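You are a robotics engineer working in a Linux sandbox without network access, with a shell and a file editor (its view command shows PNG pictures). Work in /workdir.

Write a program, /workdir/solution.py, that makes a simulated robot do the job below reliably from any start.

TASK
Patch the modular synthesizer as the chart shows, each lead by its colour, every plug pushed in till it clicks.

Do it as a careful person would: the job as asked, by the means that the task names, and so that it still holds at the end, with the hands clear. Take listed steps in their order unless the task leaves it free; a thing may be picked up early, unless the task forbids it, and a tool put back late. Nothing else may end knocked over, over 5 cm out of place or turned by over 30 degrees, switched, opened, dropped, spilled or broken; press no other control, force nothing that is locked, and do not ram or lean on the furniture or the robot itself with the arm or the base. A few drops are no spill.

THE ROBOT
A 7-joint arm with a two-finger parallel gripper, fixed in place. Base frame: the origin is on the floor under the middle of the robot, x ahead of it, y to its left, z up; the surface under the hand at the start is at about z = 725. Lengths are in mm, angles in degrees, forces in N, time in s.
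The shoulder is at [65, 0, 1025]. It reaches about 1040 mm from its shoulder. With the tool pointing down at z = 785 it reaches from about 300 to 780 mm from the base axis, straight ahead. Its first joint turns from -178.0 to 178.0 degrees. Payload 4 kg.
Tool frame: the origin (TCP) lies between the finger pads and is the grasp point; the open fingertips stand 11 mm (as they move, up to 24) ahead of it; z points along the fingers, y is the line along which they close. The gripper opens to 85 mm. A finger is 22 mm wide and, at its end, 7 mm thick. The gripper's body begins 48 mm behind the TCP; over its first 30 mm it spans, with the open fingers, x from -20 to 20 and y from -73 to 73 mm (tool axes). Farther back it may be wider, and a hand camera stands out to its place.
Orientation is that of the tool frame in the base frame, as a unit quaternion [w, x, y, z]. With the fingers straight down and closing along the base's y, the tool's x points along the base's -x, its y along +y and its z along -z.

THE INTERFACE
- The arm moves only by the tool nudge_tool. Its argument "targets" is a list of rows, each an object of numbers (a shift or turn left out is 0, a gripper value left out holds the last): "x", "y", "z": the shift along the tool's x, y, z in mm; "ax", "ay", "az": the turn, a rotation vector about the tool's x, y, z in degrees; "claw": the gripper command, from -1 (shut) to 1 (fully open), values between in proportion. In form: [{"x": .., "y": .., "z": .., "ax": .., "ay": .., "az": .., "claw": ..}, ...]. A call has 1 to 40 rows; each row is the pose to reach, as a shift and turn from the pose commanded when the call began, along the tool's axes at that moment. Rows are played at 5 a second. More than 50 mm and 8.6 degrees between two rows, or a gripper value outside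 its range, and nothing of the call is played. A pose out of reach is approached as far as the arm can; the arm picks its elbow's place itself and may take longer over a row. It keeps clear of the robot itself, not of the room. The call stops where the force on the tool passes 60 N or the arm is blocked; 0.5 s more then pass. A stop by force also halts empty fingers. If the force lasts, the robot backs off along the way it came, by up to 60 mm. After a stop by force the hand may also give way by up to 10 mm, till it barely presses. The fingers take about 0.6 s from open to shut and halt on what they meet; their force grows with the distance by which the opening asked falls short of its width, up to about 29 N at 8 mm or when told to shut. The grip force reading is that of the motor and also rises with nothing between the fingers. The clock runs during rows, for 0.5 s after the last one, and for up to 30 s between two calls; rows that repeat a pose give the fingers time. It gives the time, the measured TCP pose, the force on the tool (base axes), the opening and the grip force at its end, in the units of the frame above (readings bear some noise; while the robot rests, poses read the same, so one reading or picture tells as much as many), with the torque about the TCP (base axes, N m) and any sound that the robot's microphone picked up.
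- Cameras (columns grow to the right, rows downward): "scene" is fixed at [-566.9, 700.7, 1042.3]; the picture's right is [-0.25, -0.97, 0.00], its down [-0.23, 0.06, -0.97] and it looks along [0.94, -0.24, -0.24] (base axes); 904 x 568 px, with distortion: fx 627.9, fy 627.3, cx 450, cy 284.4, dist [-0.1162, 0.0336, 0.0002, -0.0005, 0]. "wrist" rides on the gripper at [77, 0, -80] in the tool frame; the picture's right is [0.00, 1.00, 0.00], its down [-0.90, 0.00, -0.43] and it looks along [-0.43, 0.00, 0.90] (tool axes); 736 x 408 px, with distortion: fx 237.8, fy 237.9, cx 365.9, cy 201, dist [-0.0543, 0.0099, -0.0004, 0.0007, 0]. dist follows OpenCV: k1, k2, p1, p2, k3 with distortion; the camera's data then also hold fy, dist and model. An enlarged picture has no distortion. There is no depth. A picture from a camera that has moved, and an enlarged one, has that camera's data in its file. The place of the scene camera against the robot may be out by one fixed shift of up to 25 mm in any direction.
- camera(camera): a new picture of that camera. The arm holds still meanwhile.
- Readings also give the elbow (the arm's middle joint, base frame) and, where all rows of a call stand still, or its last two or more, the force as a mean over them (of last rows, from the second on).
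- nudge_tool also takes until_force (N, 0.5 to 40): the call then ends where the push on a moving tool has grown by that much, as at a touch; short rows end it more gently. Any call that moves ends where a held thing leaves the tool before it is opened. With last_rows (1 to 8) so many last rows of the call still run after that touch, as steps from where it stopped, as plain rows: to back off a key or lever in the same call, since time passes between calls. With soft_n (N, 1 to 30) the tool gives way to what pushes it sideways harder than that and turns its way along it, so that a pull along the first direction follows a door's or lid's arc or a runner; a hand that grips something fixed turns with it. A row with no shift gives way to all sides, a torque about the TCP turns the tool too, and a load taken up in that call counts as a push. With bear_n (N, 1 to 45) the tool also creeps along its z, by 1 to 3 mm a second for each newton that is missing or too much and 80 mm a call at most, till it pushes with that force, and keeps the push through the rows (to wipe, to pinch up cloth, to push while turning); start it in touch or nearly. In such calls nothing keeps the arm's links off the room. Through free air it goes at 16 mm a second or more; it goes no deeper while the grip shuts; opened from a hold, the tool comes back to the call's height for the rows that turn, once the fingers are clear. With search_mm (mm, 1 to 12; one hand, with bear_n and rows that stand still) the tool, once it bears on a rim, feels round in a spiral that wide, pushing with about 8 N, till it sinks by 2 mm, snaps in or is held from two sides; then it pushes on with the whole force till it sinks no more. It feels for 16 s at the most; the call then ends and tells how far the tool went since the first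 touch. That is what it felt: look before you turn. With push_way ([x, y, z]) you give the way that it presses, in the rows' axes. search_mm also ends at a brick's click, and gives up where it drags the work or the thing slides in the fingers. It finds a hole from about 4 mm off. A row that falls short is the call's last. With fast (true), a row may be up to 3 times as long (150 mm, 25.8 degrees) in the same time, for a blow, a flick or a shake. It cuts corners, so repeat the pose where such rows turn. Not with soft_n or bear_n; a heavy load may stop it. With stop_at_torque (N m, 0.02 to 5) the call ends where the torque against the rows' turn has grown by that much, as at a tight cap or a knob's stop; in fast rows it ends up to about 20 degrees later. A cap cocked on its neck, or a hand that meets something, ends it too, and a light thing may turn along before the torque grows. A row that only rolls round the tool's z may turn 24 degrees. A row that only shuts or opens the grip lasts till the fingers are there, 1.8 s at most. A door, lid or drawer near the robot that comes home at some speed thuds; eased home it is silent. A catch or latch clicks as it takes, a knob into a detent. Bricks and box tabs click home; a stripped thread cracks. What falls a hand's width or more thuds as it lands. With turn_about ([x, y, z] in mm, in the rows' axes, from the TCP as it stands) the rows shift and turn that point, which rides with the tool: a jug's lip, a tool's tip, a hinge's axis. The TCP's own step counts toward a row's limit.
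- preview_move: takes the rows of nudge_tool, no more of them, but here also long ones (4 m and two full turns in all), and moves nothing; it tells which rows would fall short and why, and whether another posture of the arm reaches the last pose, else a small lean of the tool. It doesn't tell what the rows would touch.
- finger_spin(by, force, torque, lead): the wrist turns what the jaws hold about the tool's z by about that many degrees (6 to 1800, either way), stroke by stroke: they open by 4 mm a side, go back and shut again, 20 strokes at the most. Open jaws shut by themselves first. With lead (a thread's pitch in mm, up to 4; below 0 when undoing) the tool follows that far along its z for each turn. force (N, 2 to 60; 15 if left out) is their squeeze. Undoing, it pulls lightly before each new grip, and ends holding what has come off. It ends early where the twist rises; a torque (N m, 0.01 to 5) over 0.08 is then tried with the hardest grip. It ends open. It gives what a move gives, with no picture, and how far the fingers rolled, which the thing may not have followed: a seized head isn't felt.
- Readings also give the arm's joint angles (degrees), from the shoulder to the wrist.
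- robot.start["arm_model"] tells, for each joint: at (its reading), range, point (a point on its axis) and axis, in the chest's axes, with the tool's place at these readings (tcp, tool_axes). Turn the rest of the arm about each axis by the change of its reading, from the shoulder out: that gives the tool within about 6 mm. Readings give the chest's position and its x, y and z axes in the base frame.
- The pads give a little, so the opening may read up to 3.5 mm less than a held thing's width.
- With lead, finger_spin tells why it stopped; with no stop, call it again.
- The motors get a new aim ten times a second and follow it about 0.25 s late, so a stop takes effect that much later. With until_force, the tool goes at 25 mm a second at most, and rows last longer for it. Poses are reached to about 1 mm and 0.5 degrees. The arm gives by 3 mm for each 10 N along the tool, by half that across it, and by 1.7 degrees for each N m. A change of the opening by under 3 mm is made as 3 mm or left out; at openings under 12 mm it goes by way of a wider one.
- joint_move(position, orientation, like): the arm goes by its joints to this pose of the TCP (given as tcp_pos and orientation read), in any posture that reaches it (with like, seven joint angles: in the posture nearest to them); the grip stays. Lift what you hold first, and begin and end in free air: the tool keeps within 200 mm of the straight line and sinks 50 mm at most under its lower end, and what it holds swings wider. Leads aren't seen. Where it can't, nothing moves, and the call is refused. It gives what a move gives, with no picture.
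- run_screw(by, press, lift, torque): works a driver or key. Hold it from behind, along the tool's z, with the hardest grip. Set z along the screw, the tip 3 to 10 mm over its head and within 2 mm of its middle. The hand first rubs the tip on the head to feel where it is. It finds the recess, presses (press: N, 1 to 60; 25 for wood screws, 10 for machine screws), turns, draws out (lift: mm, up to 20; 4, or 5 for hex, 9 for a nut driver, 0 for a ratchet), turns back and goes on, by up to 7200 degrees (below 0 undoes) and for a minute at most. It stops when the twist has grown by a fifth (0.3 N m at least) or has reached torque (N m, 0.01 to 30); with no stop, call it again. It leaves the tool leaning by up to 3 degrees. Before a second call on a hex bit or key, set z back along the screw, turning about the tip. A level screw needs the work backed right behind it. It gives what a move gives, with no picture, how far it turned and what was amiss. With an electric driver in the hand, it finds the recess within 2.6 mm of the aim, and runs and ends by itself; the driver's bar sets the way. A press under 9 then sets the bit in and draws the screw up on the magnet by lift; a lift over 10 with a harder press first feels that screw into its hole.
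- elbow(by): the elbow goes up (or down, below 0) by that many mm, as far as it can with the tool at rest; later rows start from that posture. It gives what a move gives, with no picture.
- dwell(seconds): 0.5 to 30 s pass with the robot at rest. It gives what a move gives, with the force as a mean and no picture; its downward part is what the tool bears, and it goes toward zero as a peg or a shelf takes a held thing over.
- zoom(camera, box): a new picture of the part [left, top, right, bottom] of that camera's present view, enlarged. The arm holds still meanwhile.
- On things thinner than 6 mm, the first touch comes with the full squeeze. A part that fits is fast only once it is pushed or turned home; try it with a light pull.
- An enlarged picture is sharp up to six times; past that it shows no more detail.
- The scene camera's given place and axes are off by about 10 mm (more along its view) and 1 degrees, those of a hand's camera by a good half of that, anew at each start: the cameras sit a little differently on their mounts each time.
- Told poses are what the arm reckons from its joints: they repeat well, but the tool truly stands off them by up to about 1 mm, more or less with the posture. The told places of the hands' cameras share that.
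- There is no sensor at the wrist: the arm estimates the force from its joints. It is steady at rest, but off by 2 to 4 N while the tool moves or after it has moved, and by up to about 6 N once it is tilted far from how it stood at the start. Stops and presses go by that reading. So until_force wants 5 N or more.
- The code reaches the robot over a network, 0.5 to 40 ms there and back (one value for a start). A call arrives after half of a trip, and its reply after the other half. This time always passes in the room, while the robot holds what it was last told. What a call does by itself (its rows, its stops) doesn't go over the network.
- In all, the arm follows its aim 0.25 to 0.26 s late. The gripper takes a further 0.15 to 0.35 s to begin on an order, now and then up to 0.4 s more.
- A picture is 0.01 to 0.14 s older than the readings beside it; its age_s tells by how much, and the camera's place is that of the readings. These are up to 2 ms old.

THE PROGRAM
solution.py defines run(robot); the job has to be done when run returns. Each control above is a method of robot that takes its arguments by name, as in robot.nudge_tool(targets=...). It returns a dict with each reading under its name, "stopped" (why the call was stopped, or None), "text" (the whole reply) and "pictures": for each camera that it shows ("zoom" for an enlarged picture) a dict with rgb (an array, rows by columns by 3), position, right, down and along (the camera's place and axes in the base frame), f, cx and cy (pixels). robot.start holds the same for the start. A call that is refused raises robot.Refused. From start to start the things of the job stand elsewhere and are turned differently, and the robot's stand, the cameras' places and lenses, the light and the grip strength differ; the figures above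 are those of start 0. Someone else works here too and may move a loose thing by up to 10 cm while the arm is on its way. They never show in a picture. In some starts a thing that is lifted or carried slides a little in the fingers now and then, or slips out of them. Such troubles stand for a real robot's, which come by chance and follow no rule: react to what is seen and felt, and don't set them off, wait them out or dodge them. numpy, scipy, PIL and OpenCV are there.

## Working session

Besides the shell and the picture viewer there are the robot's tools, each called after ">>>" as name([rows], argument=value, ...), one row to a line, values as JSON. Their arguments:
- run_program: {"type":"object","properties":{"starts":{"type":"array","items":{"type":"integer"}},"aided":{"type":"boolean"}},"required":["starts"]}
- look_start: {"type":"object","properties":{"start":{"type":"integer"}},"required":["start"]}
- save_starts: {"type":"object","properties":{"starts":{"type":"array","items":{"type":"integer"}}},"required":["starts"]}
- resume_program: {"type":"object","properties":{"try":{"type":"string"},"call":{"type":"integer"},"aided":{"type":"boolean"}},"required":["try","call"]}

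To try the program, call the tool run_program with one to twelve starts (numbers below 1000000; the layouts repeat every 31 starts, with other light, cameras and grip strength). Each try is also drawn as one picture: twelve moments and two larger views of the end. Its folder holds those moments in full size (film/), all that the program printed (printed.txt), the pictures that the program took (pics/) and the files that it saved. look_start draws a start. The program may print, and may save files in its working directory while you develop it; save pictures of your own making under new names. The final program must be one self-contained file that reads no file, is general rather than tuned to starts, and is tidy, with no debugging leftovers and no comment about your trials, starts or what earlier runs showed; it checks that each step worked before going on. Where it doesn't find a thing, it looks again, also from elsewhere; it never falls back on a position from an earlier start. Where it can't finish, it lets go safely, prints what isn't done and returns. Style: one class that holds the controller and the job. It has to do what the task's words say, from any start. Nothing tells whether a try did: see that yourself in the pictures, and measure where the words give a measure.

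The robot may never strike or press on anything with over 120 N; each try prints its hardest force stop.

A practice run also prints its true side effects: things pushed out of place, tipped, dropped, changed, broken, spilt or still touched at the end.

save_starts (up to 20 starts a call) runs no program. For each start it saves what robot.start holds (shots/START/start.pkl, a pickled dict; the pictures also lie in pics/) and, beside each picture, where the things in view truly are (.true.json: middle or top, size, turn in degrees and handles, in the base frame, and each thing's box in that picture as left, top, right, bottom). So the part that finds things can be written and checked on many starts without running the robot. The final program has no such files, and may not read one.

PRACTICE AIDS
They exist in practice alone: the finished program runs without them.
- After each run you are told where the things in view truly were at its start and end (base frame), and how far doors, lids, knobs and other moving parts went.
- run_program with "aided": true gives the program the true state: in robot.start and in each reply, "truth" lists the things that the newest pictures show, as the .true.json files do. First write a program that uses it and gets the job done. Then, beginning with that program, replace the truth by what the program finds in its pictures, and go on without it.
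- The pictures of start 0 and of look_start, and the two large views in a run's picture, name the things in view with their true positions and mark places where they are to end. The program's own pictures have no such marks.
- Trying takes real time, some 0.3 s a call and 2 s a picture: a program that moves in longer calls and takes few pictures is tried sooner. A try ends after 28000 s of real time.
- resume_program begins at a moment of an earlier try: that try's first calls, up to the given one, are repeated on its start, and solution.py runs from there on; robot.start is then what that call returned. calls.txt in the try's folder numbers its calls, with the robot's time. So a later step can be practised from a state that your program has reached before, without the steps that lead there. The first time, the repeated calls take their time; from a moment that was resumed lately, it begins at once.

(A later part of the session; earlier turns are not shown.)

View /workdir/m.jpg

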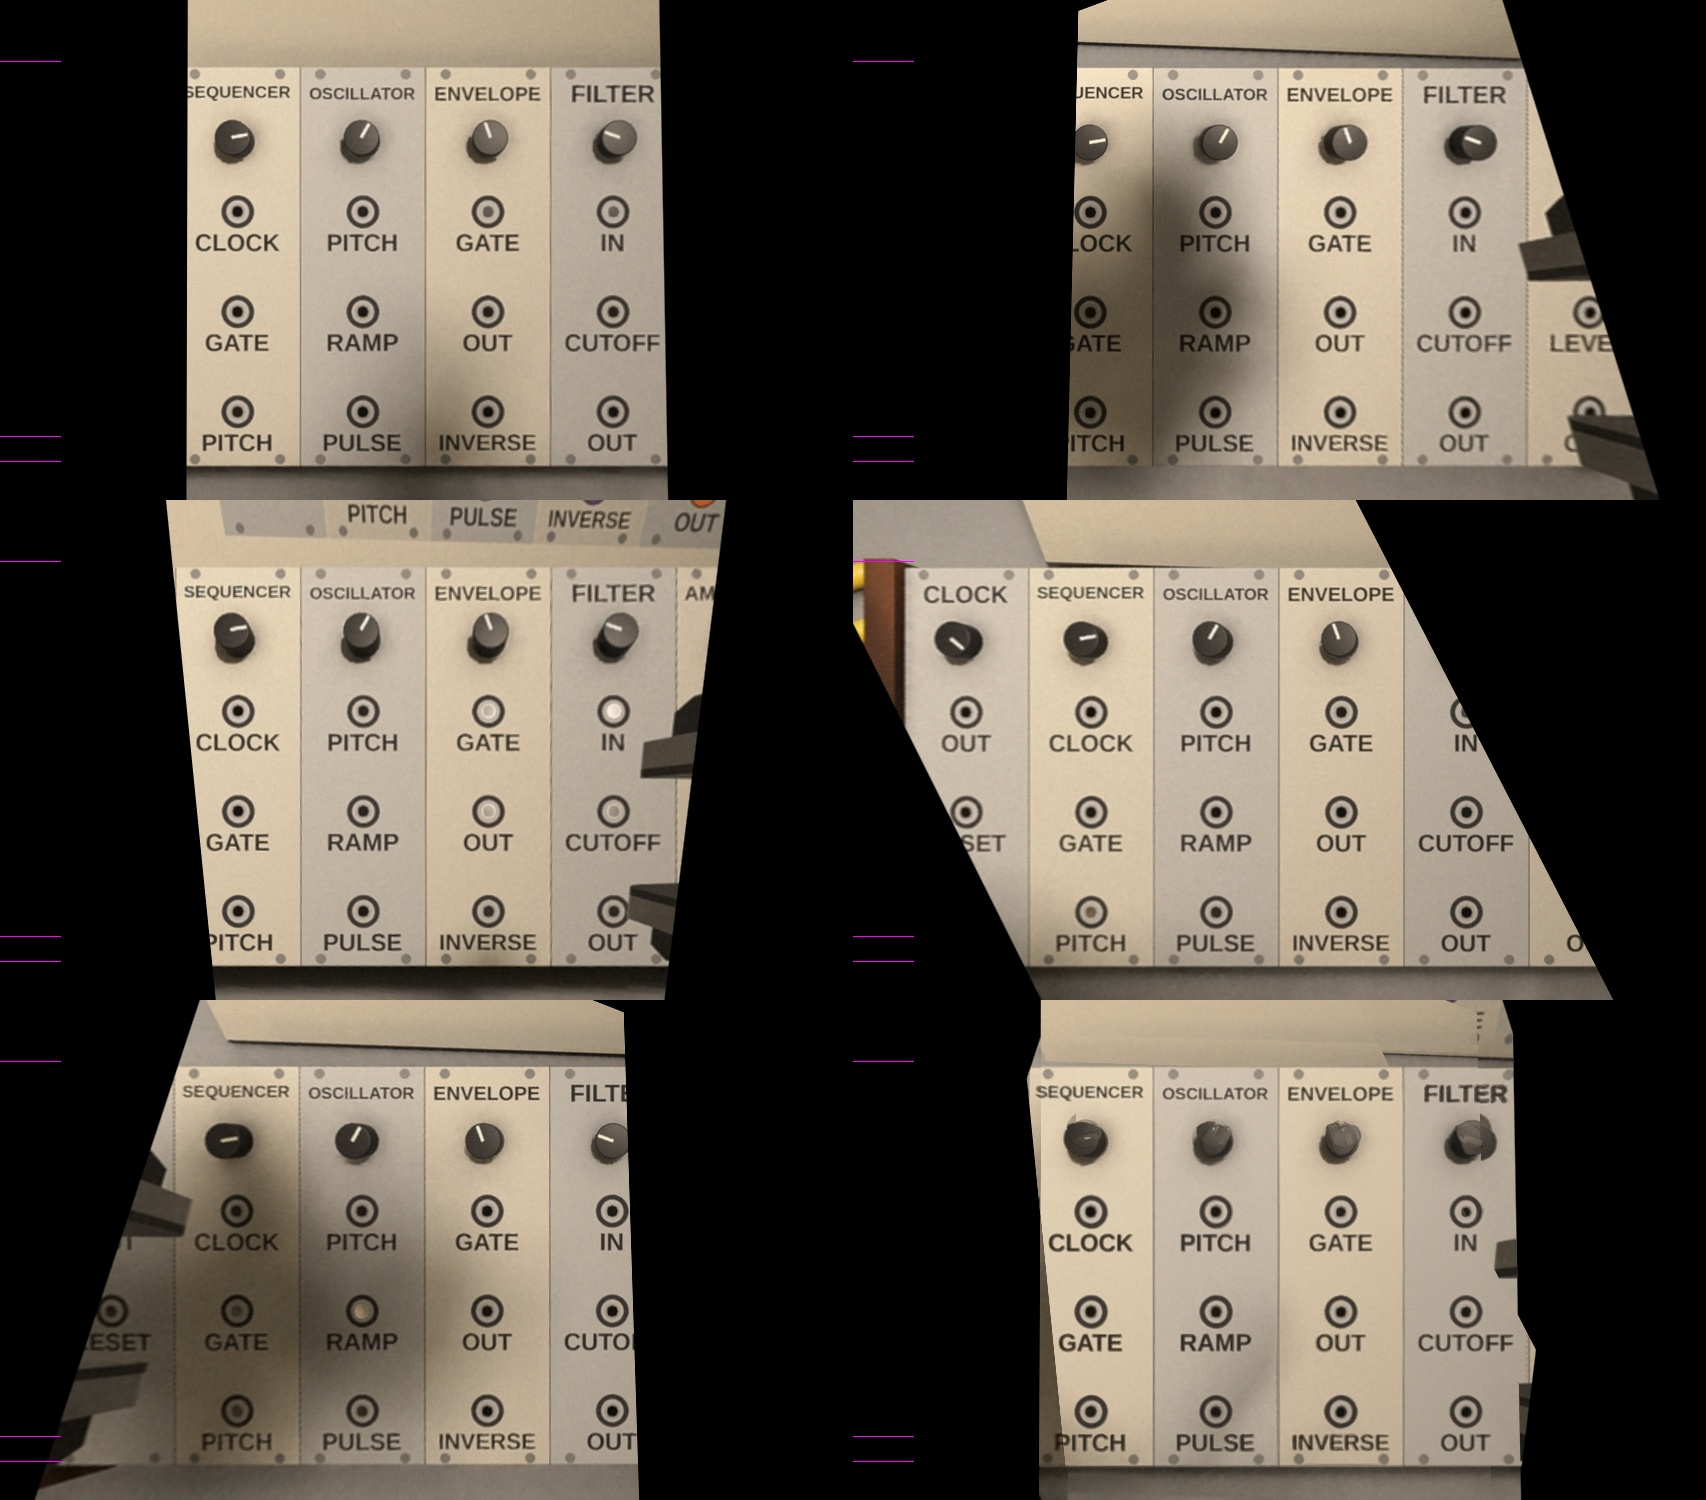

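```bash
cd /workdir; wc -l core.py; sed -n 1,420p core.py
```

```text
1841 core.py
"""Patches a modular synthesizer as its chart shows. Lengths are in mm, forces in N."""
import numpy as np
import cv2
from scipy.optimize import least_squares
from scipy.spatial.transform import Rotation

UP = np.array([0., 0., 1.])

# The arm: its joints' axes when it stands upright, the elbow's swings that plans allow, and the top of the mast by it.
JOINT_AXES = np.array([(0, 0, 1), (0, 1, 0), (0, 0, -1), (0, 1, 0), (0, 0, -1), (0, 1, 0), (0, 0, -1)], float)
SWIVELS = np.radians(np.arange(-24, 25, 6.))
MAST_TOP = np.array([-35., 152., 1200.])

# The synthesizer. Its axes: u to the right, v to the back, and up (on the panel: out of the panel).
SLOPE = np.radians(20)
PANEL_OVER_TABLE = 56.
TABLE_HEIGHT = 725.
JACKS = {(c, r): np.array([50 * (c - 2.5), 40. * (1 - r), 0.])
         for c in range(6) for r in range(3) if (c, r) != (0, 2)}
KNOBS = np.array([[50 * (c - 2.5), 68., 6.] for c in range(6)])

# Where the panel is measured from: toward u and v for each unit up, the hand's side, and the distance.
SIGHTINGS = ((0, -.3, 1, 260), (.6, -.2, 1, 220), (0, -.7, 1, 220), (0, -.3, -1, 260), (-.6, -.2, -1, 220),
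             (0, 0, -1, 300), (.3, -.6, -1, 240), (-.3, -.5, 1, 280))

# The chart draws the same jacks on a board that leans behind the synthesizer.
CHART_SPOTS = np.array([(55. * (c - 2.5), 72 + 43. * (2 - r), 0.) for c, r in JACKS])
CHART_SIZE = 212., 305.

# A plug, measured from the middle of its barrel toward its tip. Rims are (place, radius).
TIP = 26.
SEATED, DETENT = 14., 7.5
BARREL = np.array([(12, 4.5), (10, 6), (-11, 6), (-12, 5.2)])
PIN = np.array([(TIP, 0.8), (TIP - 2, 1.75)])
SIDE, FRONT, REAR, METAL, POINT, INNER = range(6)
PART_WEIGHTS = np.array([0.7, 1., 1., 1., 1.4, 0.8])
FLANKS = ([(t, 6, SIDE) for t in (-9.5, -6, -2.5, 1, 3.5, 6, 8.5)] + [(t, 1.75, METAL) for t in (17, 19.5, 22)]
          + [(t, 4 + 0.12 * (t + 12), REAR) for t in (-15.5, -18, -20.5)])
CURVES = ((BARREL, (-50, -35, -20, -10, 10, 20, 35, 50), FRONT), (BARREL, (120, 138, -120, -138), REAR),
          (PIN, (-60, -30, 0, 30, 60), POINT))
STEPS = (-11.5, 5.7, (-45, -22, 0, 22, 45)), (-22, 2.8, (-30, 0, 30))
HUES = {'red': (3, 11), 'orange': (24, 10), 'yellow': (47, 13), 'green': (130, 32), 'blue': (219, 20),
        'purple': (268, 27)}

# What it costs to take a plug at these angles from behind: the steeper, the lower the hand leans over the panel.
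STEEPNESS = {30: 0, 35: 4, 40: 14, 45: 28}
# Angles of grasps that only serve to lay a plug down anew; below 0 the hand camera is on the cable's side.
FROM_ABOVE = 45, 60, 75, 90, 105, 120, -60, -75, -105
# Openings of the fingers.
OPEN, CAGE, HOLDING = 22., 15.5, 12.
# How far a plug is carried from the jack that holds its twin.
TETHER = 300.
# The robot's time after which no new attempt is begun.
TIME_LIMIT = 4500.


def unit(v):
    v = np.asarray(v, float)
    return v / np.maximum(np.linalg.norm(v, axis=-1, keepdims=True), 1e-9)


def norm(v):
    return np.linalg.norm(v, axis=-1)


def between(a, b):
    return np.degrees(np.arccos(np.clip(np.sum(unit(a) * unit(b), -1), -1, 1)))


def turn(vector):
    return Rotation.from_rotvec(vector).as_matrix()


def rotvec(matrix):
    return Rotation.from_matrix(matrix).as_rotvec()


def about_z(angle):
    c, s, o = np.cos(angle), np.sin(angle), np.zeros_like(angle)
    return np.stack([c, -s, o, s, c, o, o, o, o + 1], -1).reshape(np.shape(angle) + (3, 3))


def about_y(angle):
    c, s, o = np.cos(angle), np.sin(angle), np.zeros_like(angle)
    return np.stack([c, o, s, o, o + 1, o, -s, o, c], -1).reshape(np.shape(angle) + (3, 3))


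def frame(z, x):
    """Axes with this z, and x as near as can be to the given one."""
    z, x = np.broadcast_arrays(unit(z), x)
    x = unit(x - z * np.sum(x * z, -1, keepdims=True))
    return np.stack([x, np.cross(z, x), z], -1)


def level_axes(yaw):
    back = np.array([np.cos(yaw), np.sin(yaw), 0.])
    return np.column_stack([np.cross(back, UP), back, UP])


def panel_axes(yaw):
    return level_axes(yaw) @ turn([SLOPE, 0, 0])


def project(view, points):
    v = (points - view['eye']) @ view['axes']
    depth = np.maximum(v[..., 2], 1)
    x, y = v[..., 0] / depth, v[..., 1] / depth
    if 'dist' in view:
        k1, k2, p1, p2, k3 = view['dist']
        r = np.minimum(x * x + y * y, 6)
        s = 1 + r * (k1 + r * (k2 + r * k3))
        x, y = (x * s + 2 * p1 * x * y + p2 * (r + 2 * x * x),
                y * s + p1 * (r + 2 * y * y) + 2 * p2 * x * y)
    return np.stack([view['cx'] + view['f'] * x, view['cy'] + view.get('fy', view['f']) * y], -1)


def rays(view, pixels):
    """The lines of sight through pixels, each as long as a unit of depth."""
    matrix = np.array([[view['f'], 0, view['cx']], [0, view.get('fy', view['f']), view['cy']], [0, 0, 1.]])
    flat = cv2.undistortPoints(np.array(pixels, float).reshape(-1, 1, 2), matrix,
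                               np.array(view.get('dist', np.zeros(5)), float))[:, 0]
    return np.column_stack([flat, np.ones(len(flat))]) @ view['axes'].T


def sample(image, view, points, outside=0.):
    uv = project(view, points).astype(np.float32)
    shape = uv.shape[:-1]
    count = int(np.prod(shape))
    width = min(count, 1024)
    flat = np.resize(uv.reshape(-1, 2), (-(-count // width), width, 2))
    values = cv2.remap(image, flat, None, cv2.INTER_LINEAR, borderValue=(outside,) * 4)
    return values.reshape((-1,) + image.shape[2:])[:count].reshape(shape + image.shape[2:])


def sheet(origin, a, b, along_a, along_b):
    return origin + along_a[None, :, None] * a + along_b[:, None, None] * b


def disc(size):
    return cv2.getStructuringElement(cv2.MORPH_ELLIPSE, (size, size))


def fingertip(opening):
    """How far the fingertips stand ahead of the TCP."""
    return 24 - 57 * (1 - np.sqrt(1 - ((opening / 2 - 6.2) / 57) ** 2))


def hand_boxes(opening):
    """The hand as boxes in the tool's axes: [box, low or high corner, axis]."""
    h, t = opening / 2, fingertip(opening)
    paired = [((-11, h, t - 38), (11, h + 7, t)), ((-8, h + 7, t - 45), (8, h + 14, t - 16))]
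    return np.array(paired + [((a[0], -b[1], a[2]), (b[0], -a[1], b[2])) for a, b in paired] + [
        ((-20, -h - 33, t - 65), (20, h + 33, t - 42)), ((-20, -h - 48, t - 80), (20, h + 48, t - 65)),
        ((-20, -70, -100), (20, 70, t - 80)), ((-36, -40, -160), (36, 40, -92)), ((-36, -36, -335), (36, 36, -160)),
        ((20, -15, -110), (94, 15, -79)), ((-53, -18, -115), (-29, 18, -80)), ((32, -48, -157), (75, 48, -135))], float)


def hand_points(opening):
    """Points along the edges of the hand's boxes."""
    points = []
    for low, high in hand_boxes(opening):
        step = 12 + 0.2 * max(-high[2], 0)
        ticks = [np.linspace(a, b, 1 + int(np.ceil((b - a) / step))) for a, b in zip(low, high)]
        grid = np.stack(np.meshgrid(*ticks), -1).reshape(-1, 3)
        points.append(grid[(np.isclose(grid, low) | np.isclose(grid, high)).sum(1) >= 2])
    return np.vstack(points)


def box_distance(offsets):
    """Distance from a convex solid, given the distances from its faces along the last axis."""
    return norm(np.maximum(offsets, 0)) + np.minimum(offsets.max(-1), 0)


class Patcher:
    def __init__(self, robot):
        self.robot = robot
        self.reading = robot.start
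        self.aim = self.pose()
        self.opening = robot.start['opening']
        model = robot.start['arm_model']
        points = np.array(model['point']) @ np.array(robot.start['chest axes']) + robot.start['chest position']
        self.joint_range = np.array(model['range'])
        self.shoulder = np.r_[points[0, :2], points[1, 2]]
        self.links = norm(np.diff([points[1], points[3], points[5], self.aim[0]], axis=0))
        self.flange = np.eye(3)
        self.flange = self.tool_axes(np.array(model['at'])).T @ self.aim[1]
        self.mount_error = np.zeros(6)
        wrist = self.make_view(robot.start['pictures']['wrist'])
        self.lens = {k: wrist[k] for k in ('f', 'fy', 'cx', 'cy', 'dist') if k in wrist}
        self.size = np.array(wrist['rgb'].shape[1::-1], float)
        p, r = self.aim
        self.told_mount = r.T @ (wrist['eye'] - p), r.T @ wrist['axes']
        self.origin = self.yaw = None
        self.chart = np.array([0., 150., 0., np.radians(63)])
        self.patch = {}
        self.plugged = {}
        self.unclicked, self.pushed_again = set(), set()
        self.loose = {}
        self.overview = self.tether = None
        self.tried, self.misses = [], 0
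        self.clicked = self.popped = False

    def note(self, *words):  #dev
        pass  #dev

    def show(self, name, view, plugs=(), marks=(), dots=()):  #dev
        pass  #dev

    # ---- The arm

    def command(self, control, **arguments):
        """Calls a control of the robot, keeps its readings, and notes a plug's click or its popping out."""
        self.reading = getattr(self.robot, control)(**arguments)
        if self.reading['stopped']:
            self.aim = self.pose()
        heard = str(self.reading.get('heard'))
        if heard != 'None': self.note('HEARD', heard)
        self.clicked |= 'snap' in heard or 'click' in heard
        self.popped |= 'pop' in heard

    def pose(self):
        w, x, y, z = self.reading['orientation']
        return np.array(self.reading['tcp_pos'], float), Rotation.from_quat([x, y, z, w]).as_matrix()

    def joints(self):
        return np.array(self.reading['joint angles'], float)

    def force(self):
        return np.array(self.reading['wrist_force'], float)

    def tool_axes(self, q):
        q = np.radians(q)
        return (about_z(q[..., 0]) @ about_y(q[..., 1]) @ about_z(-q[..., 2]) @ about_y(q[..., 3])
                @ about_z(-q[..., 4]) @ about_y(q[..., 5]) @ about_z(-q[..., 6]) @ self.flange)

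    def skeleton(self, q):
        """A point on each joint's axis and then the TCP; the joints' axes; and the tool's axes."""
        points, axes, r = [self.shoulder], [], np.eye(3)
        for angle, axis, length in zip(np.radians(q), JOINT_AXES, np.insert(self.links, (0, 0, 1, 2), 0)):
            axes.append(r @ axis)
            r = r @ cv2.Rodrigues(angle * axis)[0]
            points.append(points[-1] + length * r[:, 2])
        return np.array(points), np.array(axes), r @ self.flange

    def arm_room(self, elbow, wrist, tcp):
        """How clear the forearm and the hand are of the wall, the mast and the arm's own foot."""
        def from_post(point, top):
            return np.hypot(norm((point - top)[..., :2]), np.maximum(point[..., 2] - top[2], 0))

        rooms = [self.wall_distance(elbow) - 80, self.wall_distance(wrist) - 57,
                 from_post((wrist + 2 * tcp) / 3, self.shoulder) - 130]
        rooms += [from_post(point, MAST_TOP) - 85 for point in ((elbow + 2 * wrist) / 3, wrist, (wrist + tcp) / 2, tcp)]
        return np.min(np.broadcast_arrays(*rooms), 0)

    def droop(self, points):
        """How far the elbow of a skeleton stands under the highest place it could swing to."""
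        line, out = unit(points[5] - points[0]), points[3] - points[0]
        out = out - line * (out @ line)
        return norm(out) * norm(line[:2]) - out[2]

    def postures(self, p, r):
        """For each pose, the joint angles of the postures that reach it, and how cramped each of them is."""
        a, b, c = self.links
        reach = (p - c * r[..., 2] - self.shoulder)[:, None]
        span, line = norm(reach), unit(reach)
        bend = np.arccos(np.clip((span ** 2 - a * a - b * b) / (2 * a * b), -1, 1))
        lift = np.arctan2(b * np.sin(bend), a + b * np.cos(bend))[..., None]
        high = unit(UP - line * line[..., 2:])
        out = np.cos(SWIVELS)[:, None] * high + np.sin(SWIVELS)[:, None] * np.cross(line, high)
        upper, hinge = np.cos(lift) * line + np.sin(lift) * out, np.cross(out, line)
        q1, q2 = np.arctan2(upper[..., 1], upper[..., 0]), np.arccos(np.clip(upper[..., 2], -1, 1))
        behind = np.cos(q1 - np.arctan2(line[..., 1], line[..., 0])) < -0.3
        q1, q2 = np.where(behind, q1 - np.pi * np.sign(q1), q1), np.where(behind, -q2, q2)
        axes = about_z(q1) @ about_y(q2)
        q3 = np.arctan2(np.sum(hinge * axes[..., 0], -1), np.sum(hinge * axes[..., 1], -1))
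        q4 = bend + 0 * q3
        rest = np.swapaxes(axes @ about_z(-q3) @ about_y(q4), -1, -2) @ (r @ self.flange.T)[:, None]
        q = np.degrees(np.concatenate([np.stack([
            q1, q2, q3, q4, -np.arctan2(side * rest[..., 1, 2], side * rest[..., 0, 2]),
            side * np.arccos(np.clip(rest[..., 2, 2], -1, 1)),
            -np.arctan2(side * rest[..., 2, 1], -side * rest[..., 2, 0])], -1) for side in (1, -1)], 1))
        room = (np.minimum(q - self.joint_range[:, 0], self.joint_range[:, 1] - q) * [1, 2, 1, 3, .6, 2, .7]).min(-1)
        clear = self.arm_room(self.shoulder + a * upper, self.shoulder + reach, p[:, None])
        room = np.minimum(room, np.tile(clear, 2) / 2)
        return q, np.where(room < 3, np.inf, np.maximum(30 - room, 0) + 0.05 * np.abs(q[..., [4, 6]]).sum(-1)
                           + 0.5 * np.abs(np.degrees(np.tile(SWIVELS, 2))))

    def posture(self, p, r, near):
        """For each pose, the best posture to go to from the joint angles near, and its cost."""
        q, cost = self.postures(p, r)
        cost = cost + 0.08 * norm((q - near) * [1, 1, 1, 1, 1, 1, 0.7])
        best = cost.argmin(1)
        return q[np.arange(len(q)), best], cost.min(1)

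    @staticmethod
    def rows(start, poses, step=40., swing=8.):
        """Poses along straight lines from start through the given ones."""
        out = []
        p0, r0 = start
        for p, r in poses:
            w = rotvec(r0.T @ r)
            n = int(np.ceil(max(1, norm(p - p0) / step, np.degrees(norm(w)) / swing) - 1e-6))
            out += [(p0 + (p - p0) * i / n, r0 @ turn(w * i / n)) for i in range(1, n + 1)]
            p0, r0 = p, r
        return out

    def rehearse(self, q, rows):
        """Plays rows on a model of the arm, which takes the shortest steps of its joints.

        Gives the last joint angles and the number of rows before the elbow wants raising; None if the arm can't follow.
        """
        pause = len(rows)
        points, axes, tool = self.skeleton(q)
        least = min(self.arm_room(*points[3::2]) - 5, 0)
        limits = np.minimum(self.joint_range[:, 0] + 2, q - 1), np.maximum(self.joint_range[:, 1] - 2, q + 1)
        limits[0][1] = min(-25, q[1] - 1)
        for k, (p, r) in enumerate(rows):
            raising = self.droop(points) > 50
            pause = min(pause, max(k, 4)) if raising else pause
            for step in range(30):
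                jacobian = np.vstack([np.cross(axes, points[7] - points[:7]).T, 300 * axes.T])
                error = np.r_[p - points[7], 300 * rotvec(r @ tool.T)]
                change = jacobian.T @ np.linalg.solve(jacobian @ jacobian.T + 25 * np.eye(6), error)
                if raising and step > 1 and self.droop(points) > 14:
                    free = np.linalg.svd(jacobian)[2][-1]
                    change += 0.12 * free * np.sign(free[1] * np.cross(axes[1], points[3] - points[0])[2])
                elif norm(error) < 3 or step > 3 + 26 * raising:
                    break
                q = q + np.degrees(change) * min(1, 0.3 / np.abs(change).max())
                points, axes, tool = self.skeleton(q)
            if norm(error) > 8 or np.any(q < limits[0]) or np.any(q > limits[1]) or self.arm_room(*points[3::2]) < least:
                return None
        return q, pause

    def can_follow(self, q, start, path):
        """The joint angles at the end of a path, or None if there is no path or the arm can't follow it."""
        rehearsal = path and self.rehearse(q, self.rows(start, path))
        return rehearsal[0] if rehearsal else None

    def relative(self, poses):
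        """The poses as rows for the robot. Their turns run on steadily, also past half a turn."""
        (p0, r0), rows, swing = self.aim, [], np.zeros(3)
        for p, r in poses:
            w = rotvec(r0.T @ r)
            swing = min(w, w - 2 * np.pi * unit(w), key=lambda v: norm(v - swing))
            rows.append(dict(zip(('x', 'y', 'z', 'ax', 'ay', 'az'), map(float, np.r_[r0.T @ (p - p0), np.degrees(swing)]))))
        return rows

    def in_reach(self, poses):
        try:
            text = self.robot.preview_move(targets=self.relative(poses[::-1 - len(poses) // 40][::-1]))['text']
        except self.robot.Refused as refusal:
            self.note('preview refused', refusal)
            return False
        if 'fall short' in text: self.note('   preview', len(poses), text[:200])
        return 'fall short' not in text

    def move(self, *poses, step=40., swing=8., settle=0, **options):
        """Goes through the poses; tells whether the arm got to the last without being stopped."""
        path = self.rows(self.aim, poses, step, swing) + [poses[-1]] * settle
        for i in range(0, len(path), 21):
            part = path[i:i + 21]
            targets, self.aim = self.relative(part), part[-1]
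            self.command('nudge_tool', targets=targets, **options)
            if self.reading['stopped'] or self.off(self.aim) > 30:
                self.note('   move ended', str(self.reading['stopped'])[:90], self.off(self.aim), self.force(), self.joints())
                self.aim = self.pose()
                return False
        return True

    def travel(self, path, step=40., swing=8.):
        """Follows a path through the air, each leg checked beforehand, and raises the elbow between the legs."""
        rows = self.rows(self.aim, path, step, swing)
        while rows:
            self.raise_elbow()
            rehearsal = self.rehearse(self.joints(), rows)
            if not rehearsal:
                self.note('   rehearsal failed', len(rows))
                return False
            count = rehearsal[1] if rehearsal[1] < len(rows) - 2 else len(rows)
            leg, rows = rows[:count], rows[count:]
            if not (self.in_reach(leg) and self.move(*leg, settle=1)):
                return False
        return True

    def shift(self, by, **options):
        return self.move((self.aim[0] + by, self.aim[1]), **options)

    def off(self, pose):
        p, r = self.pose()
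        return norm(p - pose[0]) + 150 * norm(rotvec(r.T @ pose[1]))

    def fingers(self, opening):
        self.opening = max(opening, HOLDING)
        self.command('nudge_tool', targets=[{'claw': float(np.clip(opening / 42.5 - 1, -1, 1))}])
        return self.reading['opening']

    def raise_elbow(self):
        """Swings the elbow back to the top, if it has drifted to one side."""
        if self.droop(self.skeleton(self.joints())[0]) > 35:
            before, t = self.joints(), self.reading['t']  #dev
            try:
                self.command('elbow', by=300.)
            except self.robot.Refused:
                pass
            self.note('elbow', before, self.joints(), self.reading['t'] - t, self.off(self.aim))

    def jump(self, p, r, q):
        """Goes to a pose by the joints, which also unwinds the arm."""
        x, y, z, w = Rotation.from_matrix(r).as_quat()
        try:
            self.command('joint_move', position=[float(v) for v in p], like=[float(v) for v in q],
                         orientation=[float(v) for v in (w, x, y, z)])
        except self.robot.Refused as refusal:
            self.note('jump refused', refusal)
            return False
        arrived = self.off((p, r)) < 15
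        self.aim = (p, r) if arrived else self.pose()
        return arrived
```

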